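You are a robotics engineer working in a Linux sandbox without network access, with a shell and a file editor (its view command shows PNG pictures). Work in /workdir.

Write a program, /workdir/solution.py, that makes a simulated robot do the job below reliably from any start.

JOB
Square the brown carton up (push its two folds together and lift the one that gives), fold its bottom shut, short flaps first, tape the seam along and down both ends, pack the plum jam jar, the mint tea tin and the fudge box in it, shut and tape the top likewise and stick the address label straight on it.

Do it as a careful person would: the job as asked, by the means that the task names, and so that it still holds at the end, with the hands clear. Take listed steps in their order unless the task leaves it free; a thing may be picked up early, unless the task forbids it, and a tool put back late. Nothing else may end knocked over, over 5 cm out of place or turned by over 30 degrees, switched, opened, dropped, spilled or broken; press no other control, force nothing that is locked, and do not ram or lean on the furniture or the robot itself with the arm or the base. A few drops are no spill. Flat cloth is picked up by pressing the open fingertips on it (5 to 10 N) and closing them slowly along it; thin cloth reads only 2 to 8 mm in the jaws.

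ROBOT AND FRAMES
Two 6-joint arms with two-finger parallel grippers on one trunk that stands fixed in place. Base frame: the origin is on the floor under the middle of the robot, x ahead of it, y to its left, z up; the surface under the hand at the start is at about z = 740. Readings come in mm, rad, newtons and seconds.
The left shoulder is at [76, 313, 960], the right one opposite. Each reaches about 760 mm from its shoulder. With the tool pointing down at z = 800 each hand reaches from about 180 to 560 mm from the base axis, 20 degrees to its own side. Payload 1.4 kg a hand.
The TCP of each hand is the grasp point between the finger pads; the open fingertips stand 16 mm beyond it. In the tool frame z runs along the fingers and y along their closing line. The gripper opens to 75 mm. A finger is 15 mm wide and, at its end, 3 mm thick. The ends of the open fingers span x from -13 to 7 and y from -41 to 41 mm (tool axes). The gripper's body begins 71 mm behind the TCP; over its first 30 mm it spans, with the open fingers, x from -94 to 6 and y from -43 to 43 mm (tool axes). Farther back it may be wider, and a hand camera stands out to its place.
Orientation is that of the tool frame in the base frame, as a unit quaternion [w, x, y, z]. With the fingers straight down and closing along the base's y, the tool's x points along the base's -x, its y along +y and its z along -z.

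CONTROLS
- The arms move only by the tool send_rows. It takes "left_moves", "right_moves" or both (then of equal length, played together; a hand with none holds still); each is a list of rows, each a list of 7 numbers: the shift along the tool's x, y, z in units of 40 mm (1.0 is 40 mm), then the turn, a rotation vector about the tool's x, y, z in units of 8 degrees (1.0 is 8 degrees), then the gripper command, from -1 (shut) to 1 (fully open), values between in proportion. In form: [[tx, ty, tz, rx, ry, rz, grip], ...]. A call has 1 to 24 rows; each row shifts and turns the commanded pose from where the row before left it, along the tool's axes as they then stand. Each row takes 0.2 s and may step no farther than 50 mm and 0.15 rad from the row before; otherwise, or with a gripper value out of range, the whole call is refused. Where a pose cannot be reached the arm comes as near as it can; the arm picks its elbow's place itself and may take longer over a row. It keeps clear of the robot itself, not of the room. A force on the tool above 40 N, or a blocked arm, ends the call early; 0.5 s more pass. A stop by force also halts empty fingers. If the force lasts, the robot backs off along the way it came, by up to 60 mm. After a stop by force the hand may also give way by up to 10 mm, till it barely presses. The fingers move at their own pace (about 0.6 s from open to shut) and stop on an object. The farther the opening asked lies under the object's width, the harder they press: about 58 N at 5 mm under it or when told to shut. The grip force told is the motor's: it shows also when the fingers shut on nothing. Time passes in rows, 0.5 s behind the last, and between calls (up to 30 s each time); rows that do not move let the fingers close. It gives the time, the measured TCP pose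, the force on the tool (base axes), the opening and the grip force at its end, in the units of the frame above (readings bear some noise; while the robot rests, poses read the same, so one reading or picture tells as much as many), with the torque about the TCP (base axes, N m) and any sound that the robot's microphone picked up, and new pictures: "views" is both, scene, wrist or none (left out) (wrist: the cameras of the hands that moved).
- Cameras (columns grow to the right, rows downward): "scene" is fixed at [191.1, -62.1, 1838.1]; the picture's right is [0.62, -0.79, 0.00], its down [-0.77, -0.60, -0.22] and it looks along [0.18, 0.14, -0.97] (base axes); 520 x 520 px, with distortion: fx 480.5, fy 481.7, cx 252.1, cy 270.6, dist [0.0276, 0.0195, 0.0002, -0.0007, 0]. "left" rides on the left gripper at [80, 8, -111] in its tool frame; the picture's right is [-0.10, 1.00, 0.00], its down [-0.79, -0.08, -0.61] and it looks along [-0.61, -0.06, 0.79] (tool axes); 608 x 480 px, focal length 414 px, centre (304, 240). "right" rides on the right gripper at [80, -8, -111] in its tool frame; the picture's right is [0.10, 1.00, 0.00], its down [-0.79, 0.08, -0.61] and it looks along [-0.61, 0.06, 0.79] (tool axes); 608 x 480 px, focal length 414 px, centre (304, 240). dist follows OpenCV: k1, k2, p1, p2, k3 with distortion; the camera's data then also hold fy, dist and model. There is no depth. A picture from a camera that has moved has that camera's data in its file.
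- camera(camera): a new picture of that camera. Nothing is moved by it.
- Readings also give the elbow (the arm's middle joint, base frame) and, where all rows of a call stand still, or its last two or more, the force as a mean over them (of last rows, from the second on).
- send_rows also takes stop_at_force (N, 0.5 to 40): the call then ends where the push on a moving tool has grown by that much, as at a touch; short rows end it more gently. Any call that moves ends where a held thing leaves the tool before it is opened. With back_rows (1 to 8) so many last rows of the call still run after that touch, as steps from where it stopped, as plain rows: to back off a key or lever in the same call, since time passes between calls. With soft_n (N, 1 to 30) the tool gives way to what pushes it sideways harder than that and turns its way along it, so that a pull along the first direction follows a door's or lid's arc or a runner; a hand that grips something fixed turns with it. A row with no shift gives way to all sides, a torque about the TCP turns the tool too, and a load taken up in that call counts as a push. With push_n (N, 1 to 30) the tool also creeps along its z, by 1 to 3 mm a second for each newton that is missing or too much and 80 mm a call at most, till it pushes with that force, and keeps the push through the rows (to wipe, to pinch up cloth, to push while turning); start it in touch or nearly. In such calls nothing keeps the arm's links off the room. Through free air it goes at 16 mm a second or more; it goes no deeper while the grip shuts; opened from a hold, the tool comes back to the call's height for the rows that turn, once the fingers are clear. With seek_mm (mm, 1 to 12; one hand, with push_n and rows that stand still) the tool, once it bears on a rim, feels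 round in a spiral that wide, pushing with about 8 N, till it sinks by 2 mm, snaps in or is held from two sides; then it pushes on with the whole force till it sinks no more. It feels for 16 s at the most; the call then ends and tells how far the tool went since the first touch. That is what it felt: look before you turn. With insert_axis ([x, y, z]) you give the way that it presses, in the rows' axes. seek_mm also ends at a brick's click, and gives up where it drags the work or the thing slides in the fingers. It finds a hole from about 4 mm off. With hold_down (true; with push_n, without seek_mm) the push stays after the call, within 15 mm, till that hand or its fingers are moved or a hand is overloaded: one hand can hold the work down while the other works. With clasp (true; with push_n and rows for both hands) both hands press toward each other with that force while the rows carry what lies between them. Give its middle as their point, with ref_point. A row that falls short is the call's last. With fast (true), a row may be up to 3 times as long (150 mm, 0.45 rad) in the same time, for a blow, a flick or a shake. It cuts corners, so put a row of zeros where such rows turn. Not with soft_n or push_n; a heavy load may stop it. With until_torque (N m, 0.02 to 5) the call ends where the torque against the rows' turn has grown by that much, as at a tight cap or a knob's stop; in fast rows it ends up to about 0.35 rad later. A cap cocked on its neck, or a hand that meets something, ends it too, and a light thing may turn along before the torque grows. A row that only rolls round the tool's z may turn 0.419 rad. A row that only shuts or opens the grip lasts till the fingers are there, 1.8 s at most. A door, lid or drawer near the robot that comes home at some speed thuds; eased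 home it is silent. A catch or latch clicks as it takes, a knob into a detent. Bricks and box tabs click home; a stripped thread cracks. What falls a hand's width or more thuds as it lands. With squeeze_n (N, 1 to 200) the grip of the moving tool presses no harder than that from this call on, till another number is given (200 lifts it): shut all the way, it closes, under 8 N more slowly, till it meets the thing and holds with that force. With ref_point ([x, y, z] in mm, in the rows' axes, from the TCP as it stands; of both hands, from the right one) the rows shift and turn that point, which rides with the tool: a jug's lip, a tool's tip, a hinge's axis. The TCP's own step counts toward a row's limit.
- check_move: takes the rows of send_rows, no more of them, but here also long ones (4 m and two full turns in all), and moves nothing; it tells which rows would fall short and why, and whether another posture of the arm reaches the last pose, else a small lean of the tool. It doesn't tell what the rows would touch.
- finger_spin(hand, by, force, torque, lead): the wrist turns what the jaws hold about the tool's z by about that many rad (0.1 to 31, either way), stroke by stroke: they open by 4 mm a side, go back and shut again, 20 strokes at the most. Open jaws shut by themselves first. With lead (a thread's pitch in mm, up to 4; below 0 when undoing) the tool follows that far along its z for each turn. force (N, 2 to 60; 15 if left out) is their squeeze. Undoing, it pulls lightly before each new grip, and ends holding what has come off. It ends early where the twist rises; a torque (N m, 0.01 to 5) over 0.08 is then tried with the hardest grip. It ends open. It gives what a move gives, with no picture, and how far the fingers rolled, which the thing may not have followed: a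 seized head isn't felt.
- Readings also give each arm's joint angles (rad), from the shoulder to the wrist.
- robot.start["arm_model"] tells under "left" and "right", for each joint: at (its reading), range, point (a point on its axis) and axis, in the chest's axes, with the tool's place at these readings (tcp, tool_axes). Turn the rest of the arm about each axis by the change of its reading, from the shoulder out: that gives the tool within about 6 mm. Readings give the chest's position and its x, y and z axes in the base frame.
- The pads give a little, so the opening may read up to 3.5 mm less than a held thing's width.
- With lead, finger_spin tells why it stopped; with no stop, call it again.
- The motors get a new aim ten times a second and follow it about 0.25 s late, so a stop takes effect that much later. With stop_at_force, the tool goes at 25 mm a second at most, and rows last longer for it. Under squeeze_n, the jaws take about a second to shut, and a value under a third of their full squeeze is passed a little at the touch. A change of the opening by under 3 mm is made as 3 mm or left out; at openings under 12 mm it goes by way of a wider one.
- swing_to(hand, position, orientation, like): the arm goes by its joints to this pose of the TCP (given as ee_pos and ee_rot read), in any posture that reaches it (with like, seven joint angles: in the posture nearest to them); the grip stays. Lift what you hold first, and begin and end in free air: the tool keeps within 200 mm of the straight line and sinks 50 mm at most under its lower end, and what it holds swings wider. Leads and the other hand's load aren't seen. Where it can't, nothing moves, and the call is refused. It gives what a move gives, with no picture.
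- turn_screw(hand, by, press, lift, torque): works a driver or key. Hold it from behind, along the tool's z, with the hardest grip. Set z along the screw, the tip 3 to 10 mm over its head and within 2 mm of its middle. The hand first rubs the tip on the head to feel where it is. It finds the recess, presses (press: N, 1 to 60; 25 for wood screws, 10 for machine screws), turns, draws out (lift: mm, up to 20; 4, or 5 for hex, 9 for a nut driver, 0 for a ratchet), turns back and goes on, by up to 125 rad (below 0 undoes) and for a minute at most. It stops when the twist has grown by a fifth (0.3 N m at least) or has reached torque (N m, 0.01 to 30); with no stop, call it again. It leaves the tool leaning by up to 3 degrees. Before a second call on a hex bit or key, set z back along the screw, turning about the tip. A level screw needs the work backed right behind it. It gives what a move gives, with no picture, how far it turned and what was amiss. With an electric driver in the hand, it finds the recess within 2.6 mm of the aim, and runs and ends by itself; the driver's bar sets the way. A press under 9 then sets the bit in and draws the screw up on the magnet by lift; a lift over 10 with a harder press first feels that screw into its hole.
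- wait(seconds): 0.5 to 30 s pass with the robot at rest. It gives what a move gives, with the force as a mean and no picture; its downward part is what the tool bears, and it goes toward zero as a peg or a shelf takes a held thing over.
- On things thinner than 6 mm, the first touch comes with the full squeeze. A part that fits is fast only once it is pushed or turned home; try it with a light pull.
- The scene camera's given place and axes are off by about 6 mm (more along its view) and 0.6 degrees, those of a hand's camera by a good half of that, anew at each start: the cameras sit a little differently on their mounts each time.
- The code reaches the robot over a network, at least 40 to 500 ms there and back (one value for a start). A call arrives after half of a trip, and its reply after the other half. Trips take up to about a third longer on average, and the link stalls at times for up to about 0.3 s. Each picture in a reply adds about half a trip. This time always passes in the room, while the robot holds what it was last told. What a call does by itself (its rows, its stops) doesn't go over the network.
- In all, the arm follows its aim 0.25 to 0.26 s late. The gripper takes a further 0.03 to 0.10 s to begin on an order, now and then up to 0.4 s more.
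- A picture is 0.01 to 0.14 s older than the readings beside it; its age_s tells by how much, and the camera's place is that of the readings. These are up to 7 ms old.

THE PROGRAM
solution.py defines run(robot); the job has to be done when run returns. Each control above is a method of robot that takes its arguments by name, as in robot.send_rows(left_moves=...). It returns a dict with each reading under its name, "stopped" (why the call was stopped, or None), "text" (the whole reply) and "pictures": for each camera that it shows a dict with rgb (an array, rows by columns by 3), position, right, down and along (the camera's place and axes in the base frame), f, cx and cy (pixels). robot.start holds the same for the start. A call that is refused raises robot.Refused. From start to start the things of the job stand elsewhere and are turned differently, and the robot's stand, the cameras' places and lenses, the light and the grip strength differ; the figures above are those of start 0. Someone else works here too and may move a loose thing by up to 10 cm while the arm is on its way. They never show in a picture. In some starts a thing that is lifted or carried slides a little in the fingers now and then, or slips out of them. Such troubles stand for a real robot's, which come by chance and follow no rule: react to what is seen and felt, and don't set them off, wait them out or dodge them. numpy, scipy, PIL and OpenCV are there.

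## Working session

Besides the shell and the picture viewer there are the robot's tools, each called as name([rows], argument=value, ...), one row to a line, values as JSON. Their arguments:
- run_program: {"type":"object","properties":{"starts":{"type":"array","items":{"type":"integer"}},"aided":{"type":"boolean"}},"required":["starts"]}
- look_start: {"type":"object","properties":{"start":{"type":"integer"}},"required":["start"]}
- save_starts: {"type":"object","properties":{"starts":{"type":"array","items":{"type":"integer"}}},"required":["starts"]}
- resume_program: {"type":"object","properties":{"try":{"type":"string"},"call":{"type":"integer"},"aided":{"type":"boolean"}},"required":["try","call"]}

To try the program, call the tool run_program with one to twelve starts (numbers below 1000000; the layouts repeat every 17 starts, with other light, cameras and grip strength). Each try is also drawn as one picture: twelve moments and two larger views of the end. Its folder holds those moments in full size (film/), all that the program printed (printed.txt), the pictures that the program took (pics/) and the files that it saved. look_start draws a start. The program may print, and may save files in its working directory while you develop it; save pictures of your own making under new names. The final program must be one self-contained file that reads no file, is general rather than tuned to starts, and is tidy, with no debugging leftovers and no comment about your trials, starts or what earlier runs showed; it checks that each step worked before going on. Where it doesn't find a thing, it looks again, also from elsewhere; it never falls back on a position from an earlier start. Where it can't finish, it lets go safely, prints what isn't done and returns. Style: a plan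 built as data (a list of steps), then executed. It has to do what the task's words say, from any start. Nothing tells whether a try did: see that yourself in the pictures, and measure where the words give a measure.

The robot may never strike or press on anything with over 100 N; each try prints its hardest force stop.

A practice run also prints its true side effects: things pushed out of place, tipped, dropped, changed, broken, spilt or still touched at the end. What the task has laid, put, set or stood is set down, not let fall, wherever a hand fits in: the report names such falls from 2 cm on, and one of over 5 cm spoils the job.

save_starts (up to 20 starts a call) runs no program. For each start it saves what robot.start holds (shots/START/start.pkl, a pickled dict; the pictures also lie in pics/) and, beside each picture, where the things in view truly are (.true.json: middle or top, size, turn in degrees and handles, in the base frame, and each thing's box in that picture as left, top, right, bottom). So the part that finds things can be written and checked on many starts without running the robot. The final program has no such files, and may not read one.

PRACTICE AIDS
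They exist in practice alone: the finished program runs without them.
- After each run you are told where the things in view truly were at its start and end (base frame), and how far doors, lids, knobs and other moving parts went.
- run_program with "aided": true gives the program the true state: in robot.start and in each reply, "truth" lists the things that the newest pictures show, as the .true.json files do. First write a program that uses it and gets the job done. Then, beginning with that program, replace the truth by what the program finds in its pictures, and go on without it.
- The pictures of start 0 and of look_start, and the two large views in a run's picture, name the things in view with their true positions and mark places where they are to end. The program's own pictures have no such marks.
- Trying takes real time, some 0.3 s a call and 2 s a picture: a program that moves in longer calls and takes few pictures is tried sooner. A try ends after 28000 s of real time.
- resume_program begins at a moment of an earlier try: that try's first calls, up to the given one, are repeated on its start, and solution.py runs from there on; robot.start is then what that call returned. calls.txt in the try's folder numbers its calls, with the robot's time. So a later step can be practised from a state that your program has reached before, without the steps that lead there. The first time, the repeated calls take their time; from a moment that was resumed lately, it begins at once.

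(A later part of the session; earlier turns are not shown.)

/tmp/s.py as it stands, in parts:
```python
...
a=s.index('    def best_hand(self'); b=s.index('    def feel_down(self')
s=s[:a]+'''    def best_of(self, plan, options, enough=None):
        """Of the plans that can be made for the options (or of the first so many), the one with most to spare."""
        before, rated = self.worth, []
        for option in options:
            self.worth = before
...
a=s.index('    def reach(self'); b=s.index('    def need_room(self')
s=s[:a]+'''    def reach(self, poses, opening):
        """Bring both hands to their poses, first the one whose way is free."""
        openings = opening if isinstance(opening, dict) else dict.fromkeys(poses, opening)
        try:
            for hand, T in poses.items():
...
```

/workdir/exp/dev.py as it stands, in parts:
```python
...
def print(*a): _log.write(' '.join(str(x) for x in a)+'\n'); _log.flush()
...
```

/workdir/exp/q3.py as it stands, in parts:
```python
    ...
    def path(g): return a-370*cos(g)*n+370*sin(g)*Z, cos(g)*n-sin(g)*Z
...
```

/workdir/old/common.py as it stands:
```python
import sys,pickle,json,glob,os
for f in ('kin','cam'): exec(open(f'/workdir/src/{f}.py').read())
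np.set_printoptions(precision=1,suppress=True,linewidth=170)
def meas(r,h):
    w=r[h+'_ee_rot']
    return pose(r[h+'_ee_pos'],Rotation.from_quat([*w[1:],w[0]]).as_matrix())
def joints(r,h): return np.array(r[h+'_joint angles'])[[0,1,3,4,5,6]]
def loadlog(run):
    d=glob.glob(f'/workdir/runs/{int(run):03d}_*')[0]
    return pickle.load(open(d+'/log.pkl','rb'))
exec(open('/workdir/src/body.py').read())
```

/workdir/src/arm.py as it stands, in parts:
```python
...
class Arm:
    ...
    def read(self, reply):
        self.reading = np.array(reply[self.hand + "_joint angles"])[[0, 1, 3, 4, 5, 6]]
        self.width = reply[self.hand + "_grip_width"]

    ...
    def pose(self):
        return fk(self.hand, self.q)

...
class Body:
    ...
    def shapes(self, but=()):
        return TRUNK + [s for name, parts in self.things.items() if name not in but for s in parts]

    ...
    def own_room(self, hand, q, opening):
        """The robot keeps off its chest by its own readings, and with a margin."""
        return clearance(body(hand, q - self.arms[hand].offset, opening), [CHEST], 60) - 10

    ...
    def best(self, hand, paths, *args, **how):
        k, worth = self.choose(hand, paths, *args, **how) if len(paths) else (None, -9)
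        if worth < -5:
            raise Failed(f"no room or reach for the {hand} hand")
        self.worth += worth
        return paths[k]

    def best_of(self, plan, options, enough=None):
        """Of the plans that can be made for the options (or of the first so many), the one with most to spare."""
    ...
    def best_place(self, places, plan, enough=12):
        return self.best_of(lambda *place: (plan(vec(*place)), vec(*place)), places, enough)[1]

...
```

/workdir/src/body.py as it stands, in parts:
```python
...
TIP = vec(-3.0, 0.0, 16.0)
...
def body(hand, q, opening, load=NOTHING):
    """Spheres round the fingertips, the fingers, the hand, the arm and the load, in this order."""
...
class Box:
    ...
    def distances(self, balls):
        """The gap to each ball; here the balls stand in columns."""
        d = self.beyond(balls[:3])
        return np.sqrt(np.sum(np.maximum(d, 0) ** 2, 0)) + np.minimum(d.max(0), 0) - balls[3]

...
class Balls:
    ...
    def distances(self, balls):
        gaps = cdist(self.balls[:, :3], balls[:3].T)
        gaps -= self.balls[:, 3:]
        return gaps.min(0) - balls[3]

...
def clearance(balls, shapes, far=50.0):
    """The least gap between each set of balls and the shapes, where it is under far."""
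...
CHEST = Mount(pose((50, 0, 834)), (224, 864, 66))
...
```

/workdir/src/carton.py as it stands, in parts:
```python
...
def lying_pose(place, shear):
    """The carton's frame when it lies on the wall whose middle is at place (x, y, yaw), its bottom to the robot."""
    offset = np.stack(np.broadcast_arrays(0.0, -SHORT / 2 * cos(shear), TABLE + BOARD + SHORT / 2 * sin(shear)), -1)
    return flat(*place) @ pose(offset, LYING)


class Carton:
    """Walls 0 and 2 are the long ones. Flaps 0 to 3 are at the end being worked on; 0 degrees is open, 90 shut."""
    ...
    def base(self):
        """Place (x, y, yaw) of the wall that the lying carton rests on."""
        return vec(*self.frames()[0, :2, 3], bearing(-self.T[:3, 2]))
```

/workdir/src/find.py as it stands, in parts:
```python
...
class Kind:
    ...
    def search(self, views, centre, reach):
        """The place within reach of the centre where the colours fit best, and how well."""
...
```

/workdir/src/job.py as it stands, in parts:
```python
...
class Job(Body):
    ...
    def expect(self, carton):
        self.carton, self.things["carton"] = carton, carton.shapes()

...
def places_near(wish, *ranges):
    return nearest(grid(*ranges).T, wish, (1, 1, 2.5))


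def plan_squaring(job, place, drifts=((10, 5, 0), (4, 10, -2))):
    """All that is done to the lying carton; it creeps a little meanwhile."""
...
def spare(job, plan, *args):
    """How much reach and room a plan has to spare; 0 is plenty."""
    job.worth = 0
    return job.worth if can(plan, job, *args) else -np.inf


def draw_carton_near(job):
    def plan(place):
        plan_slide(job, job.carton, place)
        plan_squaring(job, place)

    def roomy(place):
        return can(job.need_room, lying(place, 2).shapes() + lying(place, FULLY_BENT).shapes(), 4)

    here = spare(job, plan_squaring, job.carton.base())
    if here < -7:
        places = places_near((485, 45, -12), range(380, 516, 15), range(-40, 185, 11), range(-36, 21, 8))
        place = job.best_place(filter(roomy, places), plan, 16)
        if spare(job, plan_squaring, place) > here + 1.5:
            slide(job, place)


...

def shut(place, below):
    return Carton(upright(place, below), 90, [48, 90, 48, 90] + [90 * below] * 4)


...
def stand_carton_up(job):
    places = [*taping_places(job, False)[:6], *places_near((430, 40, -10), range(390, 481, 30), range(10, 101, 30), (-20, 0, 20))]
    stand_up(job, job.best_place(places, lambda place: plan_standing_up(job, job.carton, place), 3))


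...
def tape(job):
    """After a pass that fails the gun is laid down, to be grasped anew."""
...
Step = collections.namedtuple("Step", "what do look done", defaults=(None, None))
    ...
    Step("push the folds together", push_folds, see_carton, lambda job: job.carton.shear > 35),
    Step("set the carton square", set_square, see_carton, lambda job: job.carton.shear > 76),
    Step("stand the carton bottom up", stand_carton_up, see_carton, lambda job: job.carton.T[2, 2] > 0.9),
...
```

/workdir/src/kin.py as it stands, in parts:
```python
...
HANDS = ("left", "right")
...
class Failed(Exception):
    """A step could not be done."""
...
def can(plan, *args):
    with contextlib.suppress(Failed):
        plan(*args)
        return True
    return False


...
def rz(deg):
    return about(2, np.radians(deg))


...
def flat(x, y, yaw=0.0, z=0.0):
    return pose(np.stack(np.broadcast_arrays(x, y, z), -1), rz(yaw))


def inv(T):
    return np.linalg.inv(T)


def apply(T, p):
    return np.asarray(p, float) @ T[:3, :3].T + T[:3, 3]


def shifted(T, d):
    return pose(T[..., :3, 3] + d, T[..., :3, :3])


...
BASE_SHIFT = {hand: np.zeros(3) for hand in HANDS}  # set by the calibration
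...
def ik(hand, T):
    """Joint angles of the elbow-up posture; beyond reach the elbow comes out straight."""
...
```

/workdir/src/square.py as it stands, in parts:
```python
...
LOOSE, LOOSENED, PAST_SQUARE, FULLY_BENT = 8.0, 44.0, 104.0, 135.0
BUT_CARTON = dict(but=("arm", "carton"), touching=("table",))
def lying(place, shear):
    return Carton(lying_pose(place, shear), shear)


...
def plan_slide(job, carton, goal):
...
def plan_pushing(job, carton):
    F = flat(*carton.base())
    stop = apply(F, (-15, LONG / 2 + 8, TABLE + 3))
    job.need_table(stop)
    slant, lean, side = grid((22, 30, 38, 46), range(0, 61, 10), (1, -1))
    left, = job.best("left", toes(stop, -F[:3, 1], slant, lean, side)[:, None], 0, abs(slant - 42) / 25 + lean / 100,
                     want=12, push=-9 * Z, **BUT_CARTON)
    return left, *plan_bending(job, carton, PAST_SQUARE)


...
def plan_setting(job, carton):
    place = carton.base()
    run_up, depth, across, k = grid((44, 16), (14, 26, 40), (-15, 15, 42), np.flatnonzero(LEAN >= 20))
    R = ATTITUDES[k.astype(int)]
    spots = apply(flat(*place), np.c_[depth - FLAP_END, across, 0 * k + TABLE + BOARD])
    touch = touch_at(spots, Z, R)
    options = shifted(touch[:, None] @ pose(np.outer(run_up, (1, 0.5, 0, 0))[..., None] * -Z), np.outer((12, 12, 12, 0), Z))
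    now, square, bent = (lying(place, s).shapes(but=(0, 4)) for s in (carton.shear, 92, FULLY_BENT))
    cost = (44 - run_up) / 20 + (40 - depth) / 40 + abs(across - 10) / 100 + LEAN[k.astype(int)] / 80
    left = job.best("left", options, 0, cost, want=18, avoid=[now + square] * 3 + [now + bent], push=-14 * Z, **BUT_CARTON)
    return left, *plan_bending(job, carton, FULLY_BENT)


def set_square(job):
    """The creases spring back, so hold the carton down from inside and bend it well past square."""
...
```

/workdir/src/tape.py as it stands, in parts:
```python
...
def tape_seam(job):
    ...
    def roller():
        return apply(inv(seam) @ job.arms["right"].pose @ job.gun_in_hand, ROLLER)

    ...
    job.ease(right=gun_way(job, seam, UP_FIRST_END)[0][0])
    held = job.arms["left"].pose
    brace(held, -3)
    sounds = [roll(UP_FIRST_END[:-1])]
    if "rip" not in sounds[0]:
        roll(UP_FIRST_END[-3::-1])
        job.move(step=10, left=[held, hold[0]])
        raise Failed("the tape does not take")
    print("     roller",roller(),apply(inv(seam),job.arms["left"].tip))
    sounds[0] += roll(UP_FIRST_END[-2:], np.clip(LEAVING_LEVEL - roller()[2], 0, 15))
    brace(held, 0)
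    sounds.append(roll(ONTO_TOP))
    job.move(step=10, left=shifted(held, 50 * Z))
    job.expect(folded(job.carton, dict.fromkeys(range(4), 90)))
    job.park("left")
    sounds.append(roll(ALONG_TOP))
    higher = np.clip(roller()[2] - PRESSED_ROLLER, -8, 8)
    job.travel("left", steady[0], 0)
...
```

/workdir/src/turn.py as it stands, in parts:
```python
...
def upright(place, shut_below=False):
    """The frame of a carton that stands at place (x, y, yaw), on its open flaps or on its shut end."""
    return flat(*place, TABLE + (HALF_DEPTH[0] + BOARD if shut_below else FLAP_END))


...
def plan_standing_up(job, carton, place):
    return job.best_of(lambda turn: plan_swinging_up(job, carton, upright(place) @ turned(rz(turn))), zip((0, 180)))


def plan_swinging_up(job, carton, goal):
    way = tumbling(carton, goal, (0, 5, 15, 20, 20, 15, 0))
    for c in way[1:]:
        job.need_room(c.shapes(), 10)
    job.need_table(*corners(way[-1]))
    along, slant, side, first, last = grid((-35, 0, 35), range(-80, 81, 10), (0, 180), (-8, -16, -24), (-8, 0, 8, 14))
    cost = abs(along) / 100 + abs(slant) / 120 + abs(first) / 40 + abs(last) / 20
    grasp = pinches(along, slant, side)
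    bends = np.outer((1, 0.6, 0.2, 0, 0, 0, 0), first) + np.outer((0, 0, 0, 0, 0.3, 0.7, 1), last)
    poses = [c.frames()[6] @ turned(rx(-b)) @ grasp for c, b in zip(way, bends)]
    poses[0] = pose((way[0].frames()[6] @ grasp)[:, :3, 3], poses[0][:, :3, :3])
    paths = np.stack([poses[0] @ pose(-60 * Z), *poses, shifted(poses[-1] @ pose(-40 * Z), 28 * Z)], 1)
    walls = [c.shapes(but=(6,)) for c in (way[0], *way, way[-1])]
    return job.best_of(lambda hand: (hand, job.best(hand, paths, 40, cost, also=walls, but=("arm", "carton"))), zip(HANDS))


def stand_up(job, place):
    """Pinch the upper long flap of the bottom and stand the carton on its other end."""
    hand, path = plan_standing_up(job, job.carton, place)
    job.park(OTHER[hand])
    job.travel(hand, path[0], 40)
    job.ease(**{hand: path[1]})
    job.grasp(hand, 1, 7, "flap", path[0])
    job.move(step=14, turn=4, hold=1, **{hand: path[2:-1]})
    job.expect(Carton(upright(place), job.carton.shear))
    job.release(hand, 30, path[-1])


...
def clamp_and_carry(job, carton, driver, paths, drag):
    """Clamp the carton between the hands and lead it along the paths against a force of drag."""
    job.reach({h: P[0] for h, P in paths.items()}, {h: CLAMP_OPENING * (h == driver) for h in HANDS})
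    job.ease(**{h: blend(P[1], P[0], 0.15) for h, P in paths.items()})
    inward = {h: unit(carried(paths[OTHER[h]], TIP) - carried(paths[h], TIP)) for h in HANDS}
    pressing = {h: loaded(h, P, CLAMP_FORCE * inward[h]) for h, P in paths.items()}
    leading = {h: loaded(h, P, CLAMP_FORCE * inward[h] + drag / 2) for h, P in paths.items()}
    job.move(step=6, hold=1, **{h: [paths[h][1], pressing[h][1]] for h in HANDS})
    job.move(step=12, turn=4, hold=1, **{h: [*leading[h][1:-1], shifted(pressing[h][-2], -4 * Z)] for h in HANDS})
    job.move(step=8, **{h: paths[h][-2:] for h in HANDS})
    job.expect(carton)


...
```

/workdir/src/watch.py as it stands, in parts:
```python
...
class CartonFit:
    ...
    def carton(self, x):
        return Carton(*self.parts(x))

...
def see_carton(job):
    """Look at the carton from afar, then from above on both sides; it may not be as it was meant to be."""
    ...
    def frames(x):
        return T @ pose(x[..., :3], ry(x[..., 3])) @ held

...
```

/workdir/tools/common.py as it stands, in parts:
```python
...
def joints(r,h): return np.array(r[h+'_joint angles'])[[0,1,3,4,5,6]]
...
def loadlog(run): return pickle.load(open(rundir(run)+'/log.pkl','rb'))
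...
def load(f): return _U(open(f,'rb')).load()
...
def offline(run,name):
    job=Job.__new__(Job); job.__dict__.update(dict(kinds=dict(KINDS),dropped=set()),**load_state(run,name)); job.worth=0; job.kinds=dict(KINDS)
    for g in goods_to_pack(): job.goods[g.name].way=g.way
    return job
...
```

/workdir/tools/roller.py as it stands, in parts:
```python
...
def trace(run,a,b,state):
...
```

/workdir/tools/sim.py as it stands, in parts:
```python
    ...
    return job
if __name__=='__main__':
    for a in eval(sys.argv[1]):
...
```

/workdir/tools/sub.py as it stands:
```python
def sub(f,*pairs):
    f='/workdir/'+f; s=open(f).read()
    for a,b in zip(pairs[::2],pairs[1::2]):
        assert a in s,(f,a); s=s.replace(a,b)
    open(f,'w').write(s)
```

```bash
cd /workdir && cat > /tmp/a.py <<'E'
exec(open('tools/common.py').read())
for d in sorted(glob.glob('runs/09[0-9]_*')+glob.glob('runs/100_*')):
    if not os.path.exists(d+'/log.pkl') or not os.path.exists(d+'/trace.txt'): continue
    try: L=pickle.load(open(d+'/log.pkl','rb'))
    except Exception as e: continue
    T={int(l.split()[0]):l for l in open(d+'/trace.txt')}
    for e in L:
        s=e['r'].get('stopped') or ''
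        if 'left the tool' in s or 'thud' in (e['r'].get('heard') or ''):
            n=e['n']; prev=[k for k in T if k<n and ' can:' in T[k] or k<n and 'grasp' in T[k]]
            p=T[prev[-1]] if prev else ''
            t=lambda l:int(re.search(r' t(\d+)',l)[1]) if l else 0
            print(d[5:],n,T.get(n,'').split()[1:2],re.findall(r'[lr] \[.*?\]',T.get(n,''))[:1],'since grasp',t(T.get(n,''))-t(p),'w',re.findall(r'w\d+',p),'L' if 'left the tool' in s else '',e['r'].get('heard') or '')
E
python3 /tmp/a.py | tr -s ' ' | tr -d "[]'" | cut -c1-120 | tail -50
```

```text
097_start146 186 crease_flap:1715 r 325.6 3.8 887.1 since grasp 76 w w3 L 
097_start152 186 crease_flap:1715 l 353.1 84.3 886.4 since grasp 74 w w3 L 
098_start153 189 crease_flap:1726 l 337. 63. 886.6 since grasp 75 w w3 L 
098_start153 650 crease_flap:1726 l 380.6 107.9 813.4 since grasp 100 w w50, w0 L 
098_start154 510 crease_flap:1726 l 342.9 124. 816.4 since grasp 96 w w50, w0 L 
098_start155 190 crease_flap:1726 l 366.5 74.8 887.6 since grasp 91 w w3 L 
098_start156 177 crease_flap:1726 l 356.2 82.9 887.7 since grasp 73 w w3 L 
098_start158 190 crease_flap:1726 l 345.8 55. 886.5 since grasp 79 w w3 L 
098_start158 535 crease_flap:1726 l 371.2 141.2 811.9 since grasp 102 w w50, w0 L 
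098_start159 540 crease_flap:1726 l 361.9 96. 815.  since grasp 93 w w50, w0 L 
098_start159 666 travel:707 r  386.9 -384.5 915.  since grasp 125 w w22 L 
098_start162 230 crease_flap:1726 l 348.3 103.3 884.8 since grasp 86 w w3 L 
098_start162 555 crease_flap:1726 l 351.3 142.4 811.  since grasp 116 w w50, w0 L 
098_start168 190 crease_flap:1726 l 349.8 113. 888.8 since grasp 73 w w3 L 
098_start168 428 pick_up:1967 l 395. 458.1 841.1 since grasp 2 w w53, w0 L 
098_start168 536 crease_flap:1726 l 334.6 154.6 813.4 since grasp 93 w w50, w0 L 
098_start169 511 crease_flap:1726 l 356. 113.2 815.5 since grasp 96 w w50, w0 L 
099_start170 517 crease_flap:1753 l 353.3 115.1 814.7 since grasp 100 w w50, w0 L 
099_start173 175 crease_flap:1753 l 365.6 83.9 887.9 since grasp 72 w w3 L 
099_start173 501 crease_flap:1753 l 346.9 140.4 813.8 since grasp 91 w w50, w0 L 
099_start174 267 crease_flap:1753 r 325. 12.7 888.3 since grasp 76 w w3 L 
099_start174 609 crease_flap:1753 l 347.5 133.9 811.6 since grasp 92 w w50, w0 L 
099_start176 191 crease_flap:1753 l 359.2 84.7 890.4 since grasp 88 w w3 L 
099_start176 572 crease_flap:1753 l 361.4 132.9 814.8 since grasp 107 w w50, w0 L 
099_start177 189 crease_flap:1753 l 375.4 91.8 887.  since grasp 74 w w3 L 
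099_start177 529 crease_flap:1753 l 377.9 112.4 817.9 since grasp 86 w w50, w0 L 
099_start178 210 crease_flap:1753 l 363.2 86.5 887.4 since grasp 76 w w3 L 
099_start178 537 crease_flap:1753 l 357.7 138.3 812.5 since grasp 89 w w50, w0 L 
099_start179 193 crease_flap:1753 l 356.4 110.3 886.1 since grasp 76 w w3 L 
099_start179 520 crease_flap:1753 l 353.7 138.8 817.  since grasp 95 w w50, w0 L 
099_start180 207 crease_flap:1753 l 312.4 -3.2 887.  since grasp 129 w w3 L 
099_start180 536 crease_flap:1753 l 391.1 147.8 814.  since grasp 104 w w50, w0 L 
099_start182 189 crease_flap:1753 l 357.5 80.9 884.3 since grasp 77 w w3 L 
099_start184 528 crease_flap:1753 l 335.4 99.2 814.1 since grasp 96 w w50, w0 L 
099_start185 188 crease_flap:1753 l 340.9 105.7 888.1 since grasp 74 w w3 L 
099_start185 280 take_gun:1427 r  271.4 -481.6 820.6 since grasp 2 w w22 L 
100_start190 505 crease_flap:1755 l 346.4 139.9 811.7 since grasp 90 w w50, w0 L 
100_start191 265 crease_flap:1755 l 346.8 101. 887.8 since grasp 79 w w3 L 
100_start191 411 travel:707 r  330.7 -425.5 953.8 since grasp 121 w w22 thud
100_start191 412 travel:707 r  333. -423.3 954.3 since grasp 122 w w22 L 
100_start193 211 crease_flap:1755 l 369.2 80.1 891.1 since grasp 76 w w3 L 
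100_start193 585 crease_flap:1755 l 383.7 131.8 813.5 since grasp 91 w w50, w0 L 
100_start194 191 crease_flap:1755 r 414.8 5.7 891.3 since grasp 76 w w3 L 
100_start196 192 crease_flap:1755 l 346.8 93.4 884.2 since grasp 80 w w3 L 
100_start196 521 crease_flap:1755 l 352. 140.3 811.6 since grasp 99 w w50, w0 L 
100_start199 188 crease_flap:1755 l 351. 79.6 885.6 since grasp 75 w w3 L 
100_start199 521 crease_flap:1755 l 368.3 139.5 812.6 since grasp 96 w w50, w0 L 
100_start202 190 crease_flap:1755 l 358.2 104.7 887.3 since grasp 85 w w3 L 
100_start203 189 crease_flap:1755 l 365.9 80.7 885.3 since grasp 81 w w3 L 
100_start203 522 crease_flap:1755 l 345.7 121.3 812.9 since grasp 96 w w50, w0 L 
```

```bash
cd /workdir && for s in 190 191 193 194 196 199 203; do echo "$s: $(cut -c1-330 runs/100_start$s/printed.txt | tail -4 | tr '\n' ' ')"; done; cat > /tmp/e.py <<'E'
exec(open('tools/sub.py').read().split("if __name__")[0])
sub('src/square.py','want=12, push=-9 * Z, **BUT_CARTON)','want=12, push=-9 * Z - 4 * F[:3, 1], **BUT_CARTON)',
'''avoid=[now + square] * 3 + [now + bent], push=-14 * Z, **BUT_CARTON)''','''avoid=[now + square] * 3 + [now + bent],
                    push=np.outer((0, 0, 0, 1), rz(place[2]) @ (0, -4, -13)), **BUT_CARTON)''')
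sub('src/turn.py','''shifted(poses[-1] @ pose(-40 * Z), 28 * Z)], 1)''','''shifted(poses[-1] @ pose(-40 * Z), 28 * way[-1].frames()[6, :3, 2])], 1)''',
'''    return job.best_of(lambda hand: (hand, job.best(hand, paths, 40, cost, also=walls, but=("arm", "carton"))), zip(HANDS))


def stand_up(job, place):
    """Pinch the upper long flap of the bottom and stand the carton on its other end."""
    hand, path = plan_standing_up(job, job.carton, place)
''','''    return job.best_of(lambda hand: (hand, job.best(hand, paths, 40, cost, also=walls, but=("arm", "carton"))), zip(HANDS))


def carry_by_flap(job, hand, path, carton):
    """Pinch the upper long flap of the lying carton's bottom and lead it along the path."""
''','''    job.expect(Carton(upright(place), job.carton.shear))
''','''    job.expect(carton)
''')
sub('src/job.py','''def shut(place, below):''','''def make_square(job):
    """A half open carton that has crept out of its place is first drawn back by its flap."""
    def plan(place):
        plan_setting(job, lying(place, shear))
        plan_standing_up(job, lying(place, 92), (place[0], 50, -10))
        return plan_swinging_up(job, job.carton, lying_pose(place, shear))

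    shear = job.carton.shear
    if not can(plan_setting, job, job.carton):
        place = job.best_place(lying_places(job), plan, 6)
        carry_by_flap(job, *plan(place), lying(place, shear))
        see_carton(job)
    set_square(job)


def shut(place, below):''','''def draw_carton_near(job):
    def plan(place):
        plan_slide(job, job.carton, place)
        plan_squaring(job, place)

    def roomy(place):
        return can(job.need_room, lying(place, 2).shapes() + lying(place, FULLY_BENT).shapes(), 4)

    here = spare(job, plan_squaring, job.carton.base())
    if here < -7:
        places = places_near((485, 45, -12), range(380, 516, 15), range(-40, 185, 11), range(-36, 21, 8))
        place = job.best_place(filter(roomy, places), plan, 16)
''','''def lying_places(job):
    places = places_near((485, 45, -12), range(380, 516, 15), range(-40, 185, 11), range(-36, 21, 8))
    return (place for place in places if can(job.need_room, lying(place, 2).shapes() + lying(place, FULLY_BENT).shapes(), 4))


def draw_carton_near(job):
    def plan(place):
        plan_slide(job, job.carton, place)
        plan_squaring(job, place)

    here = spare(job, plan_squaring, job.carton.base())
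    if here < -7:
        place = job.best_place(lying_places(job), plan, 16)
''','''    stand_up(job, job.best_place(places, lambda place: plan_standing_up(job, job.carton, place), 3))''',
'''    place = job.best_place(places, lambda place: plan_standing_up(job, job.carton, place), 3)
    carry_by_flap(job, *plan_standing_up(job, job.carton, place), Carton(upright(place), job.carton.shear))''',
'Step("set the carton square", set_square,','Step("set the carton square", make_square,')
sub('src/tape.py','''    print("     roller",roller(),apply(inv(seam),job.arms["left"].tip))
''','')
E
python3 /tmp/e.py; cat exp/r.py; cat tools/b; cat src/flaps.py
```

```text
190: 
191: 
193: 
194: 
196: 
199: 
203: 
RESUME=[('87_6','17')]
#!/bin/bash
cd /workdir; cat $(cat src/ORDER) exp/dev.py exp/aid.py $1 > solution.py; python3 - <<'P'
g={'__name__':'sol'}; import os; s=open('solution.py').read(); os.makedirs('/tmp/dry',exist_ok=True); os.chdir('/tmp/dry'); exec(compile(s,'solution.py','exec'),g)
for r in g['RESUME'] or (): print('resume',os.path.basename(g['_rundir'](r[0])),'call',g['load_state'](*r)[0],g['call_time'](*r))
P
python3 tools/undef.py solution.py

# ---------------------------------------------------------------- folding the flaps

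FOLD_FORCE = np.array([(12.5, 9, 10.5), (8.5, 5.5, 3.8)] * 2)  # at 28, 55 and 85 degrees
FOLD_TO = vec(90, 104, 90, 104)
PUSH_RADIUS = vec(60, 56, 60, 56)
SPRING_BACK, SHUT = vec(14, 28, 42, 58), -5
STRADDLE, CREASE_DEPTH, CREASE_TO = 64.0, 34.0, 168.0
HALF_SHUT = 49.0
CATCH_ANGLE = 41.0  # from here on a long flap keeps the short ones down


def folded(carton, angles):
    """The carton with flaps at these angles; a short flap wedges it square as it goes in."""
    flaps = carton.flaps.copy()
    flaps[list(angles)] = list(angles.values())
    slack = np.clip((80 - flaps[[1, 3]].max()) / max(80 - carton.flaps[[1, 3]].max(), 1), 0.3, 1)
    return Carton(carton.T, 90 + (carton.shear - 90) * slack, flaps)


def pinches(along, slant, side, depth=22):
    """Grasps of a flap, in its frame."""
    return pose(np.c_[along, 0 * along - BOARD / 2, 0 * along + FLAP - depth], ry(slant) @ rz(side) @ FINGERS_DOWN)


def finger_edges(opening):
    """Both ends of each edge of the fingers' front parts, one finger after the other."""
    end = np.array([(6.5, 0, 15.5), (6.5, 3, 15.5), (-5.5, 3, 15.5), (-5.5, 0, 15.5)]) + opening / 2 * Y
    root = np.array([(6.5, 0, -40), (6.5, 20, -40), (-57, 20, -40), (-57, 0, -40)]) + opening / 2 * Y
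    edges = np.array([np.vstack([end, end]), np.vstack([np.roll(end, 1, 0), root])])
    return np.hstack([edges, edges * vec(1, -1, 1)])


def underside(R, opening, inward):
    """The fingers' lowest corner, and the height of their underside over it at every 2 mm inward from there."""
    edges = finger_edges(opening)
    toe = edges[0, (edges[0] @ R[:, 2, :, None])[..., 0].argmin(1)]
    a, b = (edges[:, None] - toe[:, None]) @ np.swapaxes(R, 1, 2)
    share = (np.arange(0, 25, 2)[:, None, None] - a @ inward) / ((b - a) @ inward + 1e-9)
    return toe, np.where(abs(share - 0.5) <= 0.501, a[..., 2] + share * (b - a)[..., 2], 99).min(-1).T


def plan_fold(job, hand, opening, carton, k, places=(-30, 0, 30), holder=None):
    """A hand's way with a flap: it bears down on the flap's edge, so that the table holds the carton, then on its face."""
    start = carton.flaps[k]
    angles = np.r_[start, start, start + (FOLD_TO[k] - start) * np.linspace(0, 1, 10) ** 1.2, FOLD_TO[k] - SPRING_BACK]
    stages = [folded(carton, {k: a}) for a in angles]
    faces = np.array([c.frames()[4 + k] for c in stages])
    poses = tip_at(apply(faces[0], FLAP * Z), ATTITUDES)
    sink = give(hand, poses, Z) * FOLD_FORCE[k, 0]
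    usable = (margin(ik(hand, poses)) > 0) & (sink < 90)
    if not usable.any():
        raise Failed(f"the {hand} hand does not reach the flap")
    attitudes = ATTITUDES[usable]
    toe, heights = underside(attitudes, opening, carton.frames()[k, :3, 1])
    slopes = np.minimum(np.degrees(np.arctan(np.diff(heights) / 2)), 90 - start)
    ledge = np.cumprod(slopes <= 40, 1)
    half = ledge.sum(1) // 2 * 2
    rating = (12 - half) / 6 + np.maximum((slopes * ledge).max(1) - 20, 0) / 20 + sink[usable] / 120
    tilt, along, n = grid((-20, 0, 20), places, np.flatnonzero((half >= 6) & (heights.min(1) > -0.1)))
    n = n.astype(int)
    R = np.stack([from_rotvec(np.outer(tilt * np.clip(a / 90, 0, 1), faces[0, :3, 0])) @ attitudes[n] for a in angles], 1)
    over, under = half[n, None], heights[n, half[n] // 2, None]
    on_face = np.clip((np.maximum.accumulate(angles) - 74) / (FOLD_TO[k] - 78), 0, 1) if start < 66 else np.ones(len(angles))
    radius = (FLAP - over * sin(angles) - under * cos(angles)) * (1 - on_face) + PUSH_RADIUS[k] * on_face
    radius -= (np.maximum.accumulate(angles) - angles) / 8
    edges = np.linspace(*finger_edges(opening), 9).reshape(-1, 3)
    edges = (edges - toe[n, None])[:, None] @ (np.swapaxes(R, -1, -2) @ faces[:, :3, :3])
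    stand_off = np.maximum(np.where(edges[..., 2] < FLAP - radius[..., None], edges[..., 1], 0).max(-1),
                           (over * cos(angles) - under * sin(angles)) * (1 - on_face))
    spots = np.stack(np.broadcast_arrays(along[:, None], -BOARD - stand_off, radius), -1)
    paths = faces @ pose(spots) @ turned(np.swapaxes(faces[:, :3, :3], 1, 2) @ R) @ pose(-toe[n, None])
    paths[:, :2] = shifted(paths[:, :2], np.outer((40, 8), Z))
    cost = rating[n] + abs(tilt) / 100 + abs(along) / 150 + stand_off[:, SHUT] / 12
    cost += np.sum(((stand_off < 0.5) & (angles < 68))[:, :SHUT], 1) / 2
    avoid = [c.shapes(but=(4 + k,) if k % 2 else (4, 5, 6, 7) if a > 60 else (4 + k, 5, 7)) for c, a in zip(stages, angles)]
    gone = body(OTHER[hand], PARKED, 0)
    others = [holder if a < CATCH_ANGLE + 10 and holder is not None else gone for a in np.maximum.accumulate(angles)]
    return hand, opening, job.best(hand, paths, opening, cost, want=10, avoid=avoid, others=others, but=("carton",)), angles


def plan_crease(job, hand, carton, k):
    """The jaws go down astride a short wall, the inner finger taking the flap along, and pinch the fold."""
    def plan(tilt):
        along, slant, side = grid(range(-48, 49, 8), range(-50, 51, 5), (0, 180))
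        R = rx(-tilt) @ ry(slant) @ rz(side) @ FINGERS_DOWN
        across = rx(-tilt) @ Y
        inner = np.array([(0, 44, 85), (0, 44, 42), (0, 36, -26), CREASE_DEPTH * vec(0, sin(CREASE_TO), cos(CREASE_TO))])
        narrow = max(inner[-1] @ across, 6) + 2 * BOARD
        way = inner - np.outer((STRADDLE, STRADDLE, STRADDLE, narrow - 2 * BOARD), across) / 2
        paths = carton.frames()[k] @ tip_at(way + HALF_DEPTH[k] * Z + along[:, None, None] * X, R[:, None])
        cost = abs(along) / 150 + abs(slant) / 100 + abs(tilt) / 40
        avoid = [carton.shapes(but=(k, 4 + k))] * 4
        return hand, narrow, job.best(hand, paths, STRADDLE - 10, cost, want=18, avoid=avoid, but=("arm", "carton"))

    return job.best_of(plan, zip(range(-8, 33, 8)))


def plan_hold_down(job, hand, carton, held, k, aside):
    """A fingertip's way to press a half open flap down and to leave it as long flap k comes."""
    angles = np.linspace(carton.flaps[held], min(FOLD_TO[held], 94), 4)[[0, 0, 0, 1, 2, 3, 3, 3]]
    faces = np.array([folded(carton, {held: a}).frames()[4 + held] for a in angles])
    along, n = grid((-36, -24, -12, 0, 12, 24, 36), np.flatnonzero(LEAN <= 60))
    R = ATTITUDES[n.astype(int), None]
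    spots = carried(faces, np.c_[along, 0 * along - BOARD, 0 * along + 52]).swapaxes(0, 1)
    paths = touch_at(spots + np.outer((50, 8, 0, 0, 0, 0, 20, 35), Z), -faces[:, :3, 1], R)
    paths = paths @ pose(np.outer((25, 0, 0, 0, 0, 0, 10, 50), -Z))
    standing_by = carton.shapes(but=(4 + held,) if held % 2 else (4 + held, 5, 7))
    coming = [folded(carton, {k: a}).shapes()[4 + k] for a in (30, 48, 65)]
    cost = abs(along) / 200 + aside * (1 - SIDE[hand] * R[:, 0, 1, 2])
    return job.best(hand, paths, 0, cost, want=20, avoid=[standing_by] * 5 + [standing_by + coming] * 3,
                    also=[[folded(carton, {held: a}).shapes()[4 + held]] for a in angles], but=("arm", "carton"))


def plan_long_flap(job, carton, held, longs):
    def plan(aside, hand, k):
        hold = plan_hold_down(job, OTHER[hand], carton, held, k, aside)
        holder = body(OTHER[hand], ik(OTHER[hand], hold[[5, 7]]), 0).reshape(-1, 4)
        places = np.sign(carton.frames()[k, :3, 0] @ carton.frames()[held, :3, 1]) * vec(30, 55, 75) if held % 2 else (-30, 0, 30)
        return k, hold, job.best_of(lambda opening: plan_fold(job, hand, opening, folded(carton, {held: 90}), k, places, holder), zip((0, 30)))

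    return job.best_of(plan, itertools.product((0.5, 2, 0), HANDS, longs), 2 * len(longs))


def press_flap(job, k, hand, opening, path, angles, pause=None):
    """Press a flap shut, harder where it resists; pause is called when it has come to CATCH_ANGLE."""
    job.travel(hand, path[0], opening)
    job.ease(**{hand: path[1]})
    forces = np.interp(angles, (28, 55, 85), FOLD_FORCE[k]) * np.clip((angles - angles[0] + 8) / (max(angles[0], 0) + 8), 0, 1)
    forces[SHUT + 1:] = forces[SHUT] * vec(0.5, 0.25, 0, 0)
    toe = finger_edges(opening)[0]
    toe = toe[apply(path[2], toe)[:, 2].argmin()]
    heights = carried(path[2:SHUT + 1], toe)[:, 2]
    first, middle = 2, max(np.abs(angles[:SHUT] - CATCH_ANGLE).argmin(), 2)
    for scale in (1, 1.2, 1.4):
        pressing = np.array([loaded(hand, T, -scale * force * Z) for T, force in zip(path, forces)])
        job.move(step=7, hold=1, **{hand: pressing[first:middle + 1]})
        first, reached = middle, np.interp(-apply(job.arms[hand].pose, toe)[2], -heights, angles[2:SHUT + 1])
        if reached > CATCH_ANGLE - 10:
            break
    if reached < CATCH_ANGLE - 22:
        job.move(step=10, **{hand: [*pressing[middle:1:-1], path[1], path[0]]})
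        raise Failed("the flap does not give")
    if pause:
        pause()
    job.move(step=6, hold=1, **{hand: pressing[middle + 1:SHUT + 1]})
    job.expect(folded(job.carton, {k: HALF_SHUT}))
    return [*pressing[SHUT + 1:], shifted(path[-1], 60 * Z)]


def fold_flap(job, k):
    fold = job.best_of(lambda *how: plan_fold(job, *how, job.carton, k), itertools.product(HANDS, (0, 30)))
    job.park(OTHER[fold[0]])
    job.move(step=12, **{fold[0]: press_flap(job, k, *fold)})


def fold_long_flap(job, held, longs):
    """Fold one of the long flaps, while the other hand holds down a flap that has sprung half open, and with it the carton."""
    k, hold, fold = plan_long_flap(job, job.carton, held, longs)
    holder = OTHER[fold[0]]

    def let_go():
        job.move(step=14, **{holder: hold[-2:]})
        job.things["carton"] += folded(job.carton, {k: CATCH_ANGLE + 10}).shapes()[4 + k:5 + k]
        job.park(holder)

    job.park(fold[0])
    job.travel(holder, hold[0], 0)
    job.ease(**{holder: hold[1]})
    job.move(step=7, hold=1, **{holder: loaded(holder, hold[2:6], np.outer(np.linspace(0, FOLD_FORCE[held, 2], 4), -Z))})
    job.move(step=12, **{fold[0]: press_flap(job, k, *fold, let_go)})
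    job.expect(folded(job.carton, {1: 84}))


def crease_flap(job, k):
    """A flap springs back by nearly half, so one that is pinched flat against its wall stays shut."""
    hand, narrow, path = job.best_of(lambda hand: plan_crease(job, hand, job.carton, k), zip(HANDS))
    job.park(OTHER[hand])
    job.travel(hand, path[0], STRADDLE)
    job.ease(**{hand: path[1]})
    job.move(step=8, hold=1, **{hand: loaded(hand, path[2], -2 * Z)})
    job.move(step=2, hold=1, opening=narrow, ramp=True, squeeze=200, **{hand: path[3]})
    job.move(step=2.5, hold=1, opening=STRADDLE, ramp=True, **{hand: path[2]})
    job.move(step=14, **{hand: path[0]})
    job.expect(folded(job.carton, {k: 88}))


def plan_spreading(job, carton, bend):
    """Each hand's way from within against the long flap on its side, and the direction in which it pushes."""
    ways = {}
    for hand, k in zip(HANDS, (2, 0) if carton.T[1, 1] > 0 else (0, 2)):
        stages = [folded(carton, {k: carton.flaps[k] + a}) for a in (12, 12, 0, -bend / 2, -bend)]
        faces = np.array([c.frames()[4 + k] for c in stages])
        along, n = grid((-40, 0, 40), np.flatnonzero(LEAN <= 50))
        spots = carried(faces, np.c_[along, 0 * along, 0 * along + FLAP - 18]).swapaxes(0, 1)
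        paths = touch_at(spots + np.outer((55, 0, 0, 0, 0), Z), faces[:, :3, 1], ATTITUDES[n.astype(int), None])
        other = body("left", ik("left", ways["left"][0]), 0).reshape(-1, 4) if ways else None
        ways[hand] = job.best(hand, paths, 0, abs(along) / 60, also=[c.shapes() for c in (carton, carton, *stages[2:])], other=other,
                              but=("carton",) if ways else ("arm", "carton")), -carton.frames()[k, :3, 1]
    return ways


def spread_long_flaps(job):
    """Bend both long flaps outward at once, so that the pushes cancel; one that leans in bars the short flaps' way."""
    lean = max(job.carton.flaps[[0, 2]].max(), 3)
    ways = plan_spreading(job, job.carton, 14 + 1.8 * lean)
    job.reach({h: P[0] for h, (P, _) in ways.items()}, 0)
    job.ease(**{h: P[1] for h, (P, _) in ways.items()})
    pushing = {h: loaded(h, P[2:], np.outer((0, 5, 6), out)) for h, (P, out) in ways.items()}
    job.move(step=6, hold=4, **pushing)
    job.move(step=10, **{h: [*pushing[h][1::-1], *P[1::-1]] for h, (P, _) in ways.items()})
    job.expect(folded(job.carton, {k: job.carton.flaps[k] - lean - 2 for k in (0, 2)}))
```

```bash
cd /workdir && cat > exp/r.py <<'E'
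RESUME=[('100_201','5')]
LAST=7
_ps=plan_setting; _n=[0]
def plan_setting(job,c):
    _n[0]+=1
    if _n[0]==1: raise Failed('forced')
    return _ps(job,c)
E
tools/b exp/r.py
```

```text
resume 100_start201 call 211 336.6
```

resume_program(try="100_start201", call=211, aided=true)

```text
start 201: the program ran to its end; ended at 780 s after 37 calls; force stops 0; side effects: none; picture: runs/101_start201/film.png
truly, at the start (base frame, mm): brown carton middle [319.0, 164.0, 742.0], turned -99.0 degrees; plum jam jar middle [442.0, 366.0, 778.0], turned 87.0 degrees; brown carton inside top [275.0, 171.0, 818.0], turned -99.0 degrees; mint tea tin middle [449.0, 470.0, 779.0], turned 87.0 degrees; fudge box middle [531.0, 415.0, 764.0], turned 89.0 degrees; address label middle [461.0, -262.0, 815.0], turned -76.0 degrees; brown carton back wall middle [295.0, 16.0, 751.0], turned to 178.0 degrees (shut 90.0, open 0.0); brown carton back bottom flap middle [207.0, 30.0, 751.0], turned to 0.0 degrees (shut 90.0, open 0.0); brown carton back top flap middle [383.0, 2.0, 751.0], turned to 0.0 degrees (shut 90.0, open 0.0); brown carton front bottom flap middle [231.0, 178.0, 742.0], turned to 0.0 degrees (shut 90.0, open 0.0); brown carton left wall middle [324.0, 199.0, 748.0], turned to 2.0 degrees (shut 90.0, open 0.0); brown carton left bottom flap middle [240.0, 212.0, 748.0], turned to 0.0 degrees (shut 90.0, open 0.0); brown carton front top flap middle [406.0, 150.0, 742.0], turned to 0.0 degrees (shut 90.0, open 0.0); brown carton left top flap middle [408.0, 185.0, 748.0], turned to 0.0 degrees (shut 90.0, open 0.0); gift tray middle [486.0, 418.0, 746.0], turned 87.0 degrees; label feeder middle [486.0, -255.0, 777.0], turned -76.0 degrees
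truly, at the end (base frame, mm): brown carton middle [437.0, 168.0, 742.0], turned -114.0 degrees; plum jam jar middle [442.0, 366.0, 778.0], turned 87.0 degrees; brown carton inside top [396.0, 186.0, 818.0], turned -114.0 degrees; mint tea tin middle [449.0, 470.0, 779.0], turned 87.0 degrees; fudge box middle [531.0, 415.0, 764.0], turned 89.0 degrees; address label middle [461.0, -262.0, 815.0], turned -76.0 degrees; brown carton left bottom flap middle [374.0, 236.0, 759.0], turned to 0.3 degrees (shut 90.0, open 0.0); blue tape gun middle [362.0, -456.0, 769.0], turned -10.0 degrees; brown carton front bottom flap middle [356.0, 204.0, 742.0], turned to 0.0 degrees (shut 90.0, open 0.0); brown carton left wall middle [452.0, 202.0, 760.0], turned to 10.7 degrees (shut 90.0, open 0.0); label feeder middle [486.0, -255.0, 777.0], turned -76.0 degrees; gift tray middle [486.0, 418.0, 746.0], turned 87.0 degrees; brown carton back bottom flap middle [295.0, 70.0, 773.0], turned to 0.6 degrees (shut 90.0, open 0.0); brown carton left top flap middle [529.0, 167.0, 760.0], turned to 0.0 degrees (shut 90.0, open 0.0); brown carton back wall middle [376.0, 34.0, 773.0], turned to 169.3 degrees (shut 90.0, open 0.0)
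truly, parts that move: brown carton back wall turns from 90 (shut) to 0 (open) degrees: 178 at the start, 78.8 to 178 on the way, 169.3 at the end; brown carton back bottom flap turns from 90 (shut) to 0 (open) degrees: 0 at the start, 0 to 5.2 on the way, 0.6 at the end; brown carton back top flap turns from 90 (shut) to 0 (open) degrees: 0 at the start, 0 to 0 on the way, 0 at the end; brown carton front bottom flap turns from 90 (shut) to 0 (open) degrees: 0 at the start, 0 to 1.5 on the way, 0 at the end; brown carton left wall turns from 90 (shut) to 0 (open) degrees: 2 at the start, 2 to 101.2 on the way, 10.7 at the end; brown carton left bottom flap turns from 90 (shut) to 0 (open) degrees: 0 at the start, 0 to 0.7 on the way, 0.3 at the end; brown carton front top flap turns from 90 (shut) to 0 (open) degrees: 0 at the start, 0 to 1 on the way, 0.3 at the end; brown carton left top flap turns from 90 (shut) to 0 (open) degrees: 0 at the start, 0 to 0.1 on the way, 0 at the end
```

```bash
cd /workdir; cat runs/101_start201/out.txt | cut -c1-160; cut -c1-130 runs/101_start201/trace.txt | head -34
```

```text
-- 5 set the carton square
trouble as I set the carton square: no room or reach for the hands
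-- 5 set the carton square
  NOTE 217 left hand out of reach, approached as far as the arm can: row 12 (row 12: the arm would meet the robot's body; short by 7.0 mm and 0.035 rad)
trouble as I set the carton square: the arm fell short of its way
     228 [423 82 799] y-90 sh48 [0 0 0 0]
-- 5 set the carton square
  NOTE 234 left hand out of reach, approached as far as the arm can: row 7 (row 7: the arm would meet the robot's body; short by 9.0 mm and 0.035 rad)
trouble as I set the carton square: the arm fell short of its way
     246 [404 101 758] y-90 sh12 [0 0 0 0]
-- 5 set the carton square
trouble as I set the carton square: no room or reach for the hands
-- 5 set the carton square
trouble as I set the carton square: no room or reach for the hands
-- 5 set the carton square
trouble as I set the carton square: no room or reach for the hands
-- 5 set the carton square
trouble as I set the carton square: no room or reach for the hands
GAVE UP no room or reach for the hands
LEFT OFF set the carton square no room or reach for the hands
212 travel:714 t665 l [302.9 154.4 791.4] F[-1.5 -0.5 1.9] w0
213 travel:714 t667 l [304. 151. 792.9] F[-1.1 -0.4 1.3] w0
214 set_square:1321 t668 l [311.2 150. 786.9] F[-1.4 -0.4 1.6] w0
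215 set_square:1321 t670 l [313.5 151.2 782. ] F[ 1.6 -0. -1.2] w0
216 set_square:1321 t671 l [317.1 152.1 776.8] F[ 0.2 -0.2 0.1] w0
217 set_square:1322 t674 l [327.2 149.3 744.5] F[ 1.3 1.3 -13.1] w0
218 back_off:2656 t676 l [285.3 176.4 760.5] F[-6.5 -4.7 19.4] w0
219 travel:714 t680 l [ 340.7 348.9 1051.7] F[-18.6 -1.8 35.1] w0
220 swing:676 t682 l [ 316.4 348. 1079.7] F[-0.4 -0.2 0.6] w0
221 travel:714 t685 r [ 295.6 -351.5 1084.7] F[-1. -0. 0.8] w0
225 travel:714 t690 l [ 297. 220.1 1009.8] F[-1.3 0.4 1.8] w75
227 travel:714 t694 r [ 333.9 -87.4 1010.3] F[-0.1 0.4 0. ] w75
229 travel:714 t707 l [322.1 79.2 906. ] F[-1.6 -0.5 1. ] w0
230 travel:714 t711 l [308. 173. 801.5] F[-1.7 -0.7 0.9] w0
231 set_square:1321 t712 l [313.1 174.9 794.4] F[-0.1 -0.4 0. ] w0
232 set_square:1321 t714 l [315.7 176.1 788.1] F[ 1.3 0.4 -1. ] w0
233 set_square:1321 t715 l [319.8 178.4 784.2] F[-0.8 -0.1 0.4] w0
234 set_square:1322 t718 l [332.3 183.6 759.4] F[ 3.6 1. -15.8] w0
235 back_off:2656 t720 l [316.2 177. 789.5] F[-5.5 -2.9 8.2] w0
236 travel:714 t729 l [ 310.1 306.5 1031.4] F[-6.9 2.4 9.5] w0
237 travel:714 t730 l [ 325.1 353.7 1058.7] F[-8.2 1.4 9.8] w0
238 swing:676 t732 l [ 316.4 347.9 1078.1] F[-0.2 0.1 -0.3] w0
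239 travel:714 t734 r [ 295.4 -350.9 1086.5] F[-0.2 -0.1 -0.1] w0
243 travel:714 t740 l [ 301.6 204.1 1006.9] F[ 0.4 0.1 -1. ] w75
245 travel:714 t744 r [322.5 -71.3 969.3] F[-0.1 0.1 0.5] w75
247 travel:714 t777 l [ 314.5 346.7 1078.6] F[ 0.5 0.1 -0.8] w0
248 travel:714 t780 r [ 295. -350.7 1084.2] F[-1.7 0.1 2. ] w0
```

```bash
cd /workdir && cat > /tmp/a.py <<'E'
exec(open('tools/common.py').read())
np.set_printoptions(precision=2)
job=offline('100_201','5'); a=job.arms['left']; print('offset',np.degrees(a.offset),'trim',np.degrees(a.trim),BASE_SHIFT)
L={e['n']:e for e in loadlog('101_201')}
for n in (217,234):
    q,h,aim=L[n]['order']['left']
    for nm,qq in (('cmd',q),('aim',aim),('read',joints(L[n]['r'],'left'))):
        g=CHEST.distances(body('left',qq,0).T); print(n,nm,qq,'%.0f@%d'%(g.min(),g.argmin()),body('left',qq,0)[g.argmin()].round())
for c in (job.carton,load('runs/101_start201/data/0228_carton.pkl')['found']):
    job.expect(c); job.worth=0; left,right,sh=plan_setting(job,c); print(c.base(),c.shear,job.worth)
    q=ik('left',left); F=inv(flat(*c.base()))
    print([apply(F@T,TIP).round() for T in left],(F@left[0])[:3,:3].T.round(2).tolist())
    print('carton',clearance(body('left',q,0),c.shapes(but=(0,4))),'own',job.own_room('left',q,0),'bent',clearance(body('left',q[-1],0),lying(c.base(),135).shapes(but=(0,4))))
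print(job.places)
E
python3 /tmp/a.py
```

```text
offset [0.43 0.54 0.05 2.58 1.57 0.37] trim [-0.13 -0.27 -0.17  0.58 -0.1  -0.09] {'left': array([10.31, -1.01,  2.89]), 'right': array([-8.11, -3.84, 12.05])}
217 cmd [ 0.95  0.55  2.68 -0.41  1.95 -0.89] 6@56 [199. 120. 871.  31.]
217 aim [ 0.95  0.54  2.66 -0.41  1.95 -0.89] 9@56 [202. 114. 873.  31.]
217 read [ 0.95  0.5   2.64 -0.51  2.08 -0.92] 19@56 [209. 102. 886.  31.]
234 cmd [ 0.97  0.64  2.53 -0.06  2.03 -1.49] 9@56 [202. 106. 856.  31.]
234 aim [ 0.97  0.63  2.53 -0.07  2.05 -1.48] 9@56 [202. 104. 858.  31.]
234 read [ 0.98  0.59  2.51 -0.05  2.25 -1.48] 13@56 [206.  95. 869.  31.]
[442.8  123.75  -2.49] 49.24680145015395 -2.99503971142866
[array([-141.,   14.,  792.]), array([-127.,   14.,  775.]), array([-113.,   15.,  758.]), array([-113.,   15.,  746.])] [[0.09, 0.99, 0.11], [0.76, -0.14, 0.63], [0.64, 0.03, -0.77]]
carton [32.02 14.31  6.92 13.14] own [16 18 17 11] bent 10.701153119529398
[426.09 132.59  -3.35] 47.525669995069435 -3.3534071161350383
[array([-124.,   26.,  795.]), array([-112.,   34.,  778.]), array([-101.,   42.,  762.]), array([-101.,   42.,  750.])] [[0.53, 0.56, 0.63], [0.65, -0.75, 0.11], [0.54, 0.35, -0.77]]
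carton [ 6.39  2.48 10.88 15.29] own [1 1 5 3] bent 1.8714108532713176
{'table': array([541.77, -35.75,  -1.46]), 'leaflet': array([683.82,  -9.17,   6.52]), 'tray': array([483.66, 417.73, -93.43]), 'feeder': array([ 407.71, -277.57,   14.54]), 'gun': array([ 268.07, -457.79,   -9.72]), 'carton': array([313.75, 160.83,  -7.39]), 'fudge box': array([528.16, 416.75,  88.64]), 'plum jam jar': array([439.92, 366.36,  -0.  ]), 'mint tea tin': array([446.07, 471.56,  -0.  ])}
```

```bash
cd /workdir && for d in runs/09[6-9]_* runs/100_*; do s=${d#*start}; o=$(sed -n '/^-- 4/,/^-- 7/p' $d/out.txt | awk '/^-- /{s=$2} /trouble|NOTE/{printf "%s! ", s} /^ +[0-9]+ \[/{if(s==4||s==5){gsub(/\[/,"");printf "%s:%s,%s,%s ",s,$2,$3,$6}}' | cut -c1-110); [ -n "$o" ] && echo "L$((s%17)) ${d:5:3} $o"; done | sort -V | awk '{k=$1; $1=""; a[k]=a[k]" |"$0} END{for(k in a) print k,a[k]}' | sort -V | sed 's/sh//g' | cut -c1-330
```

```text
L0  | 096 4:454,-79,41 5! 5:488,-1,86 | 097 4:444,-68,54 5:435,-80,33 5! 5! | 098 4:462,-56,61 5:449,4,86 | 099 4:438,-65,39 5:460,-7,93
L1  | 097 4:448,17,49 5:431,-8,9 5:434,-10,9 5! 5! 5:420,17,9 | 098 4! 4:453,35,50 5:473,84,93 | 099 4:454,23,53 5:474,69,93
L2  | 096 4:429,8,52 5:448,54,93 | 097 4:473,11,53 5:485,58,93 | 098 4:484,6,49 5:503,56,94
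L3  | 096 4:450,-15,51 5:473,31,93 | 098 4:448,-24,42 5:432,50,82 | 099 4:447,-16,51 5:470,29,94 | 100 4:450,-12,51 5:471,35,94
L4  | 096 4:397,48,40 5:419,105,93 | 097 4:430,76,55 5:433,123,93 | 099 4:422,52,52 5:417,23,9 4:434,83,53 5:448,129,93 | 100 4:436,63,41 5:439,48,2 4:444,87,54 5:448,138,91
L5  | 096 4:456,59,53 5:459,109,93 | 097 4:456,61,53 5:430,76,11 5:432,74,11 5:433,73,11 | 098 4:498,51,52 5:509,100,93
L6  | 096 4:432,133,45 5:456,189,93 | 098 4:465,37,45 5:499,84,93 | 099 4:470,31,51 5:502,73,92 | 100 4:474,31,47 5:507,73,93
L7  | 099 4:522,29,59 5:525,73,93 | 100 4:480,43,52 5:481,93,94
L8  | 096 4:417,21,52 5:437,66,93 | 097 4:440,23,49 5:433,10,32 5:460,74,94 | 099 4:491,40,51 5:503,89,93
L9  | 096 4:434,81,52 5:454,127,94 | 098 4:465,81,55 5! 5:490,144,86 | 099 4:448,73,42 5:467,130,94 | 100 4:449,74,52 5:465,121,93
L10  | 097 4:464,-8,53 5:477,39,93 | 099 4:473,14,54 5:455,50,83 | 100 4:466,7,44 5:445,43,78 6! 6!
L12  | 099 4:493,52,52 5:506,102,94 | 100 4:498,44,52 5:511,92,93
L14  | 096 4:402,93,55 5! 5! 5! | 097 4:426,93,50 5:390,116,10 5! 5! | 098 4:433,77,47 5! 5! 5! 5! 5! | 099 4:438,79,51 5! 5! 5! 5:438,79,51 5:448,130,93 | 100 4:434,75,42 5:403,112,2 4:441,75,49 5! 5:452,154,46 5! 5! 5! 5! 5!
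L15  | 097 4:436,46,53 5! 5! 5! 5:384,60,10 5! 5! | 098 4:444,74,48 5:461,125,93 | 099 4! 4:443,60,50 5:462,108,93 | 100 4! 4:447,62,43 5:466,121,93
L16  | 097 4:480,0,59 5:498,40,94 | 098 4:499,-19,49 5:511,32,94 | 100 4:498,-7,53 5:509,40,92
```

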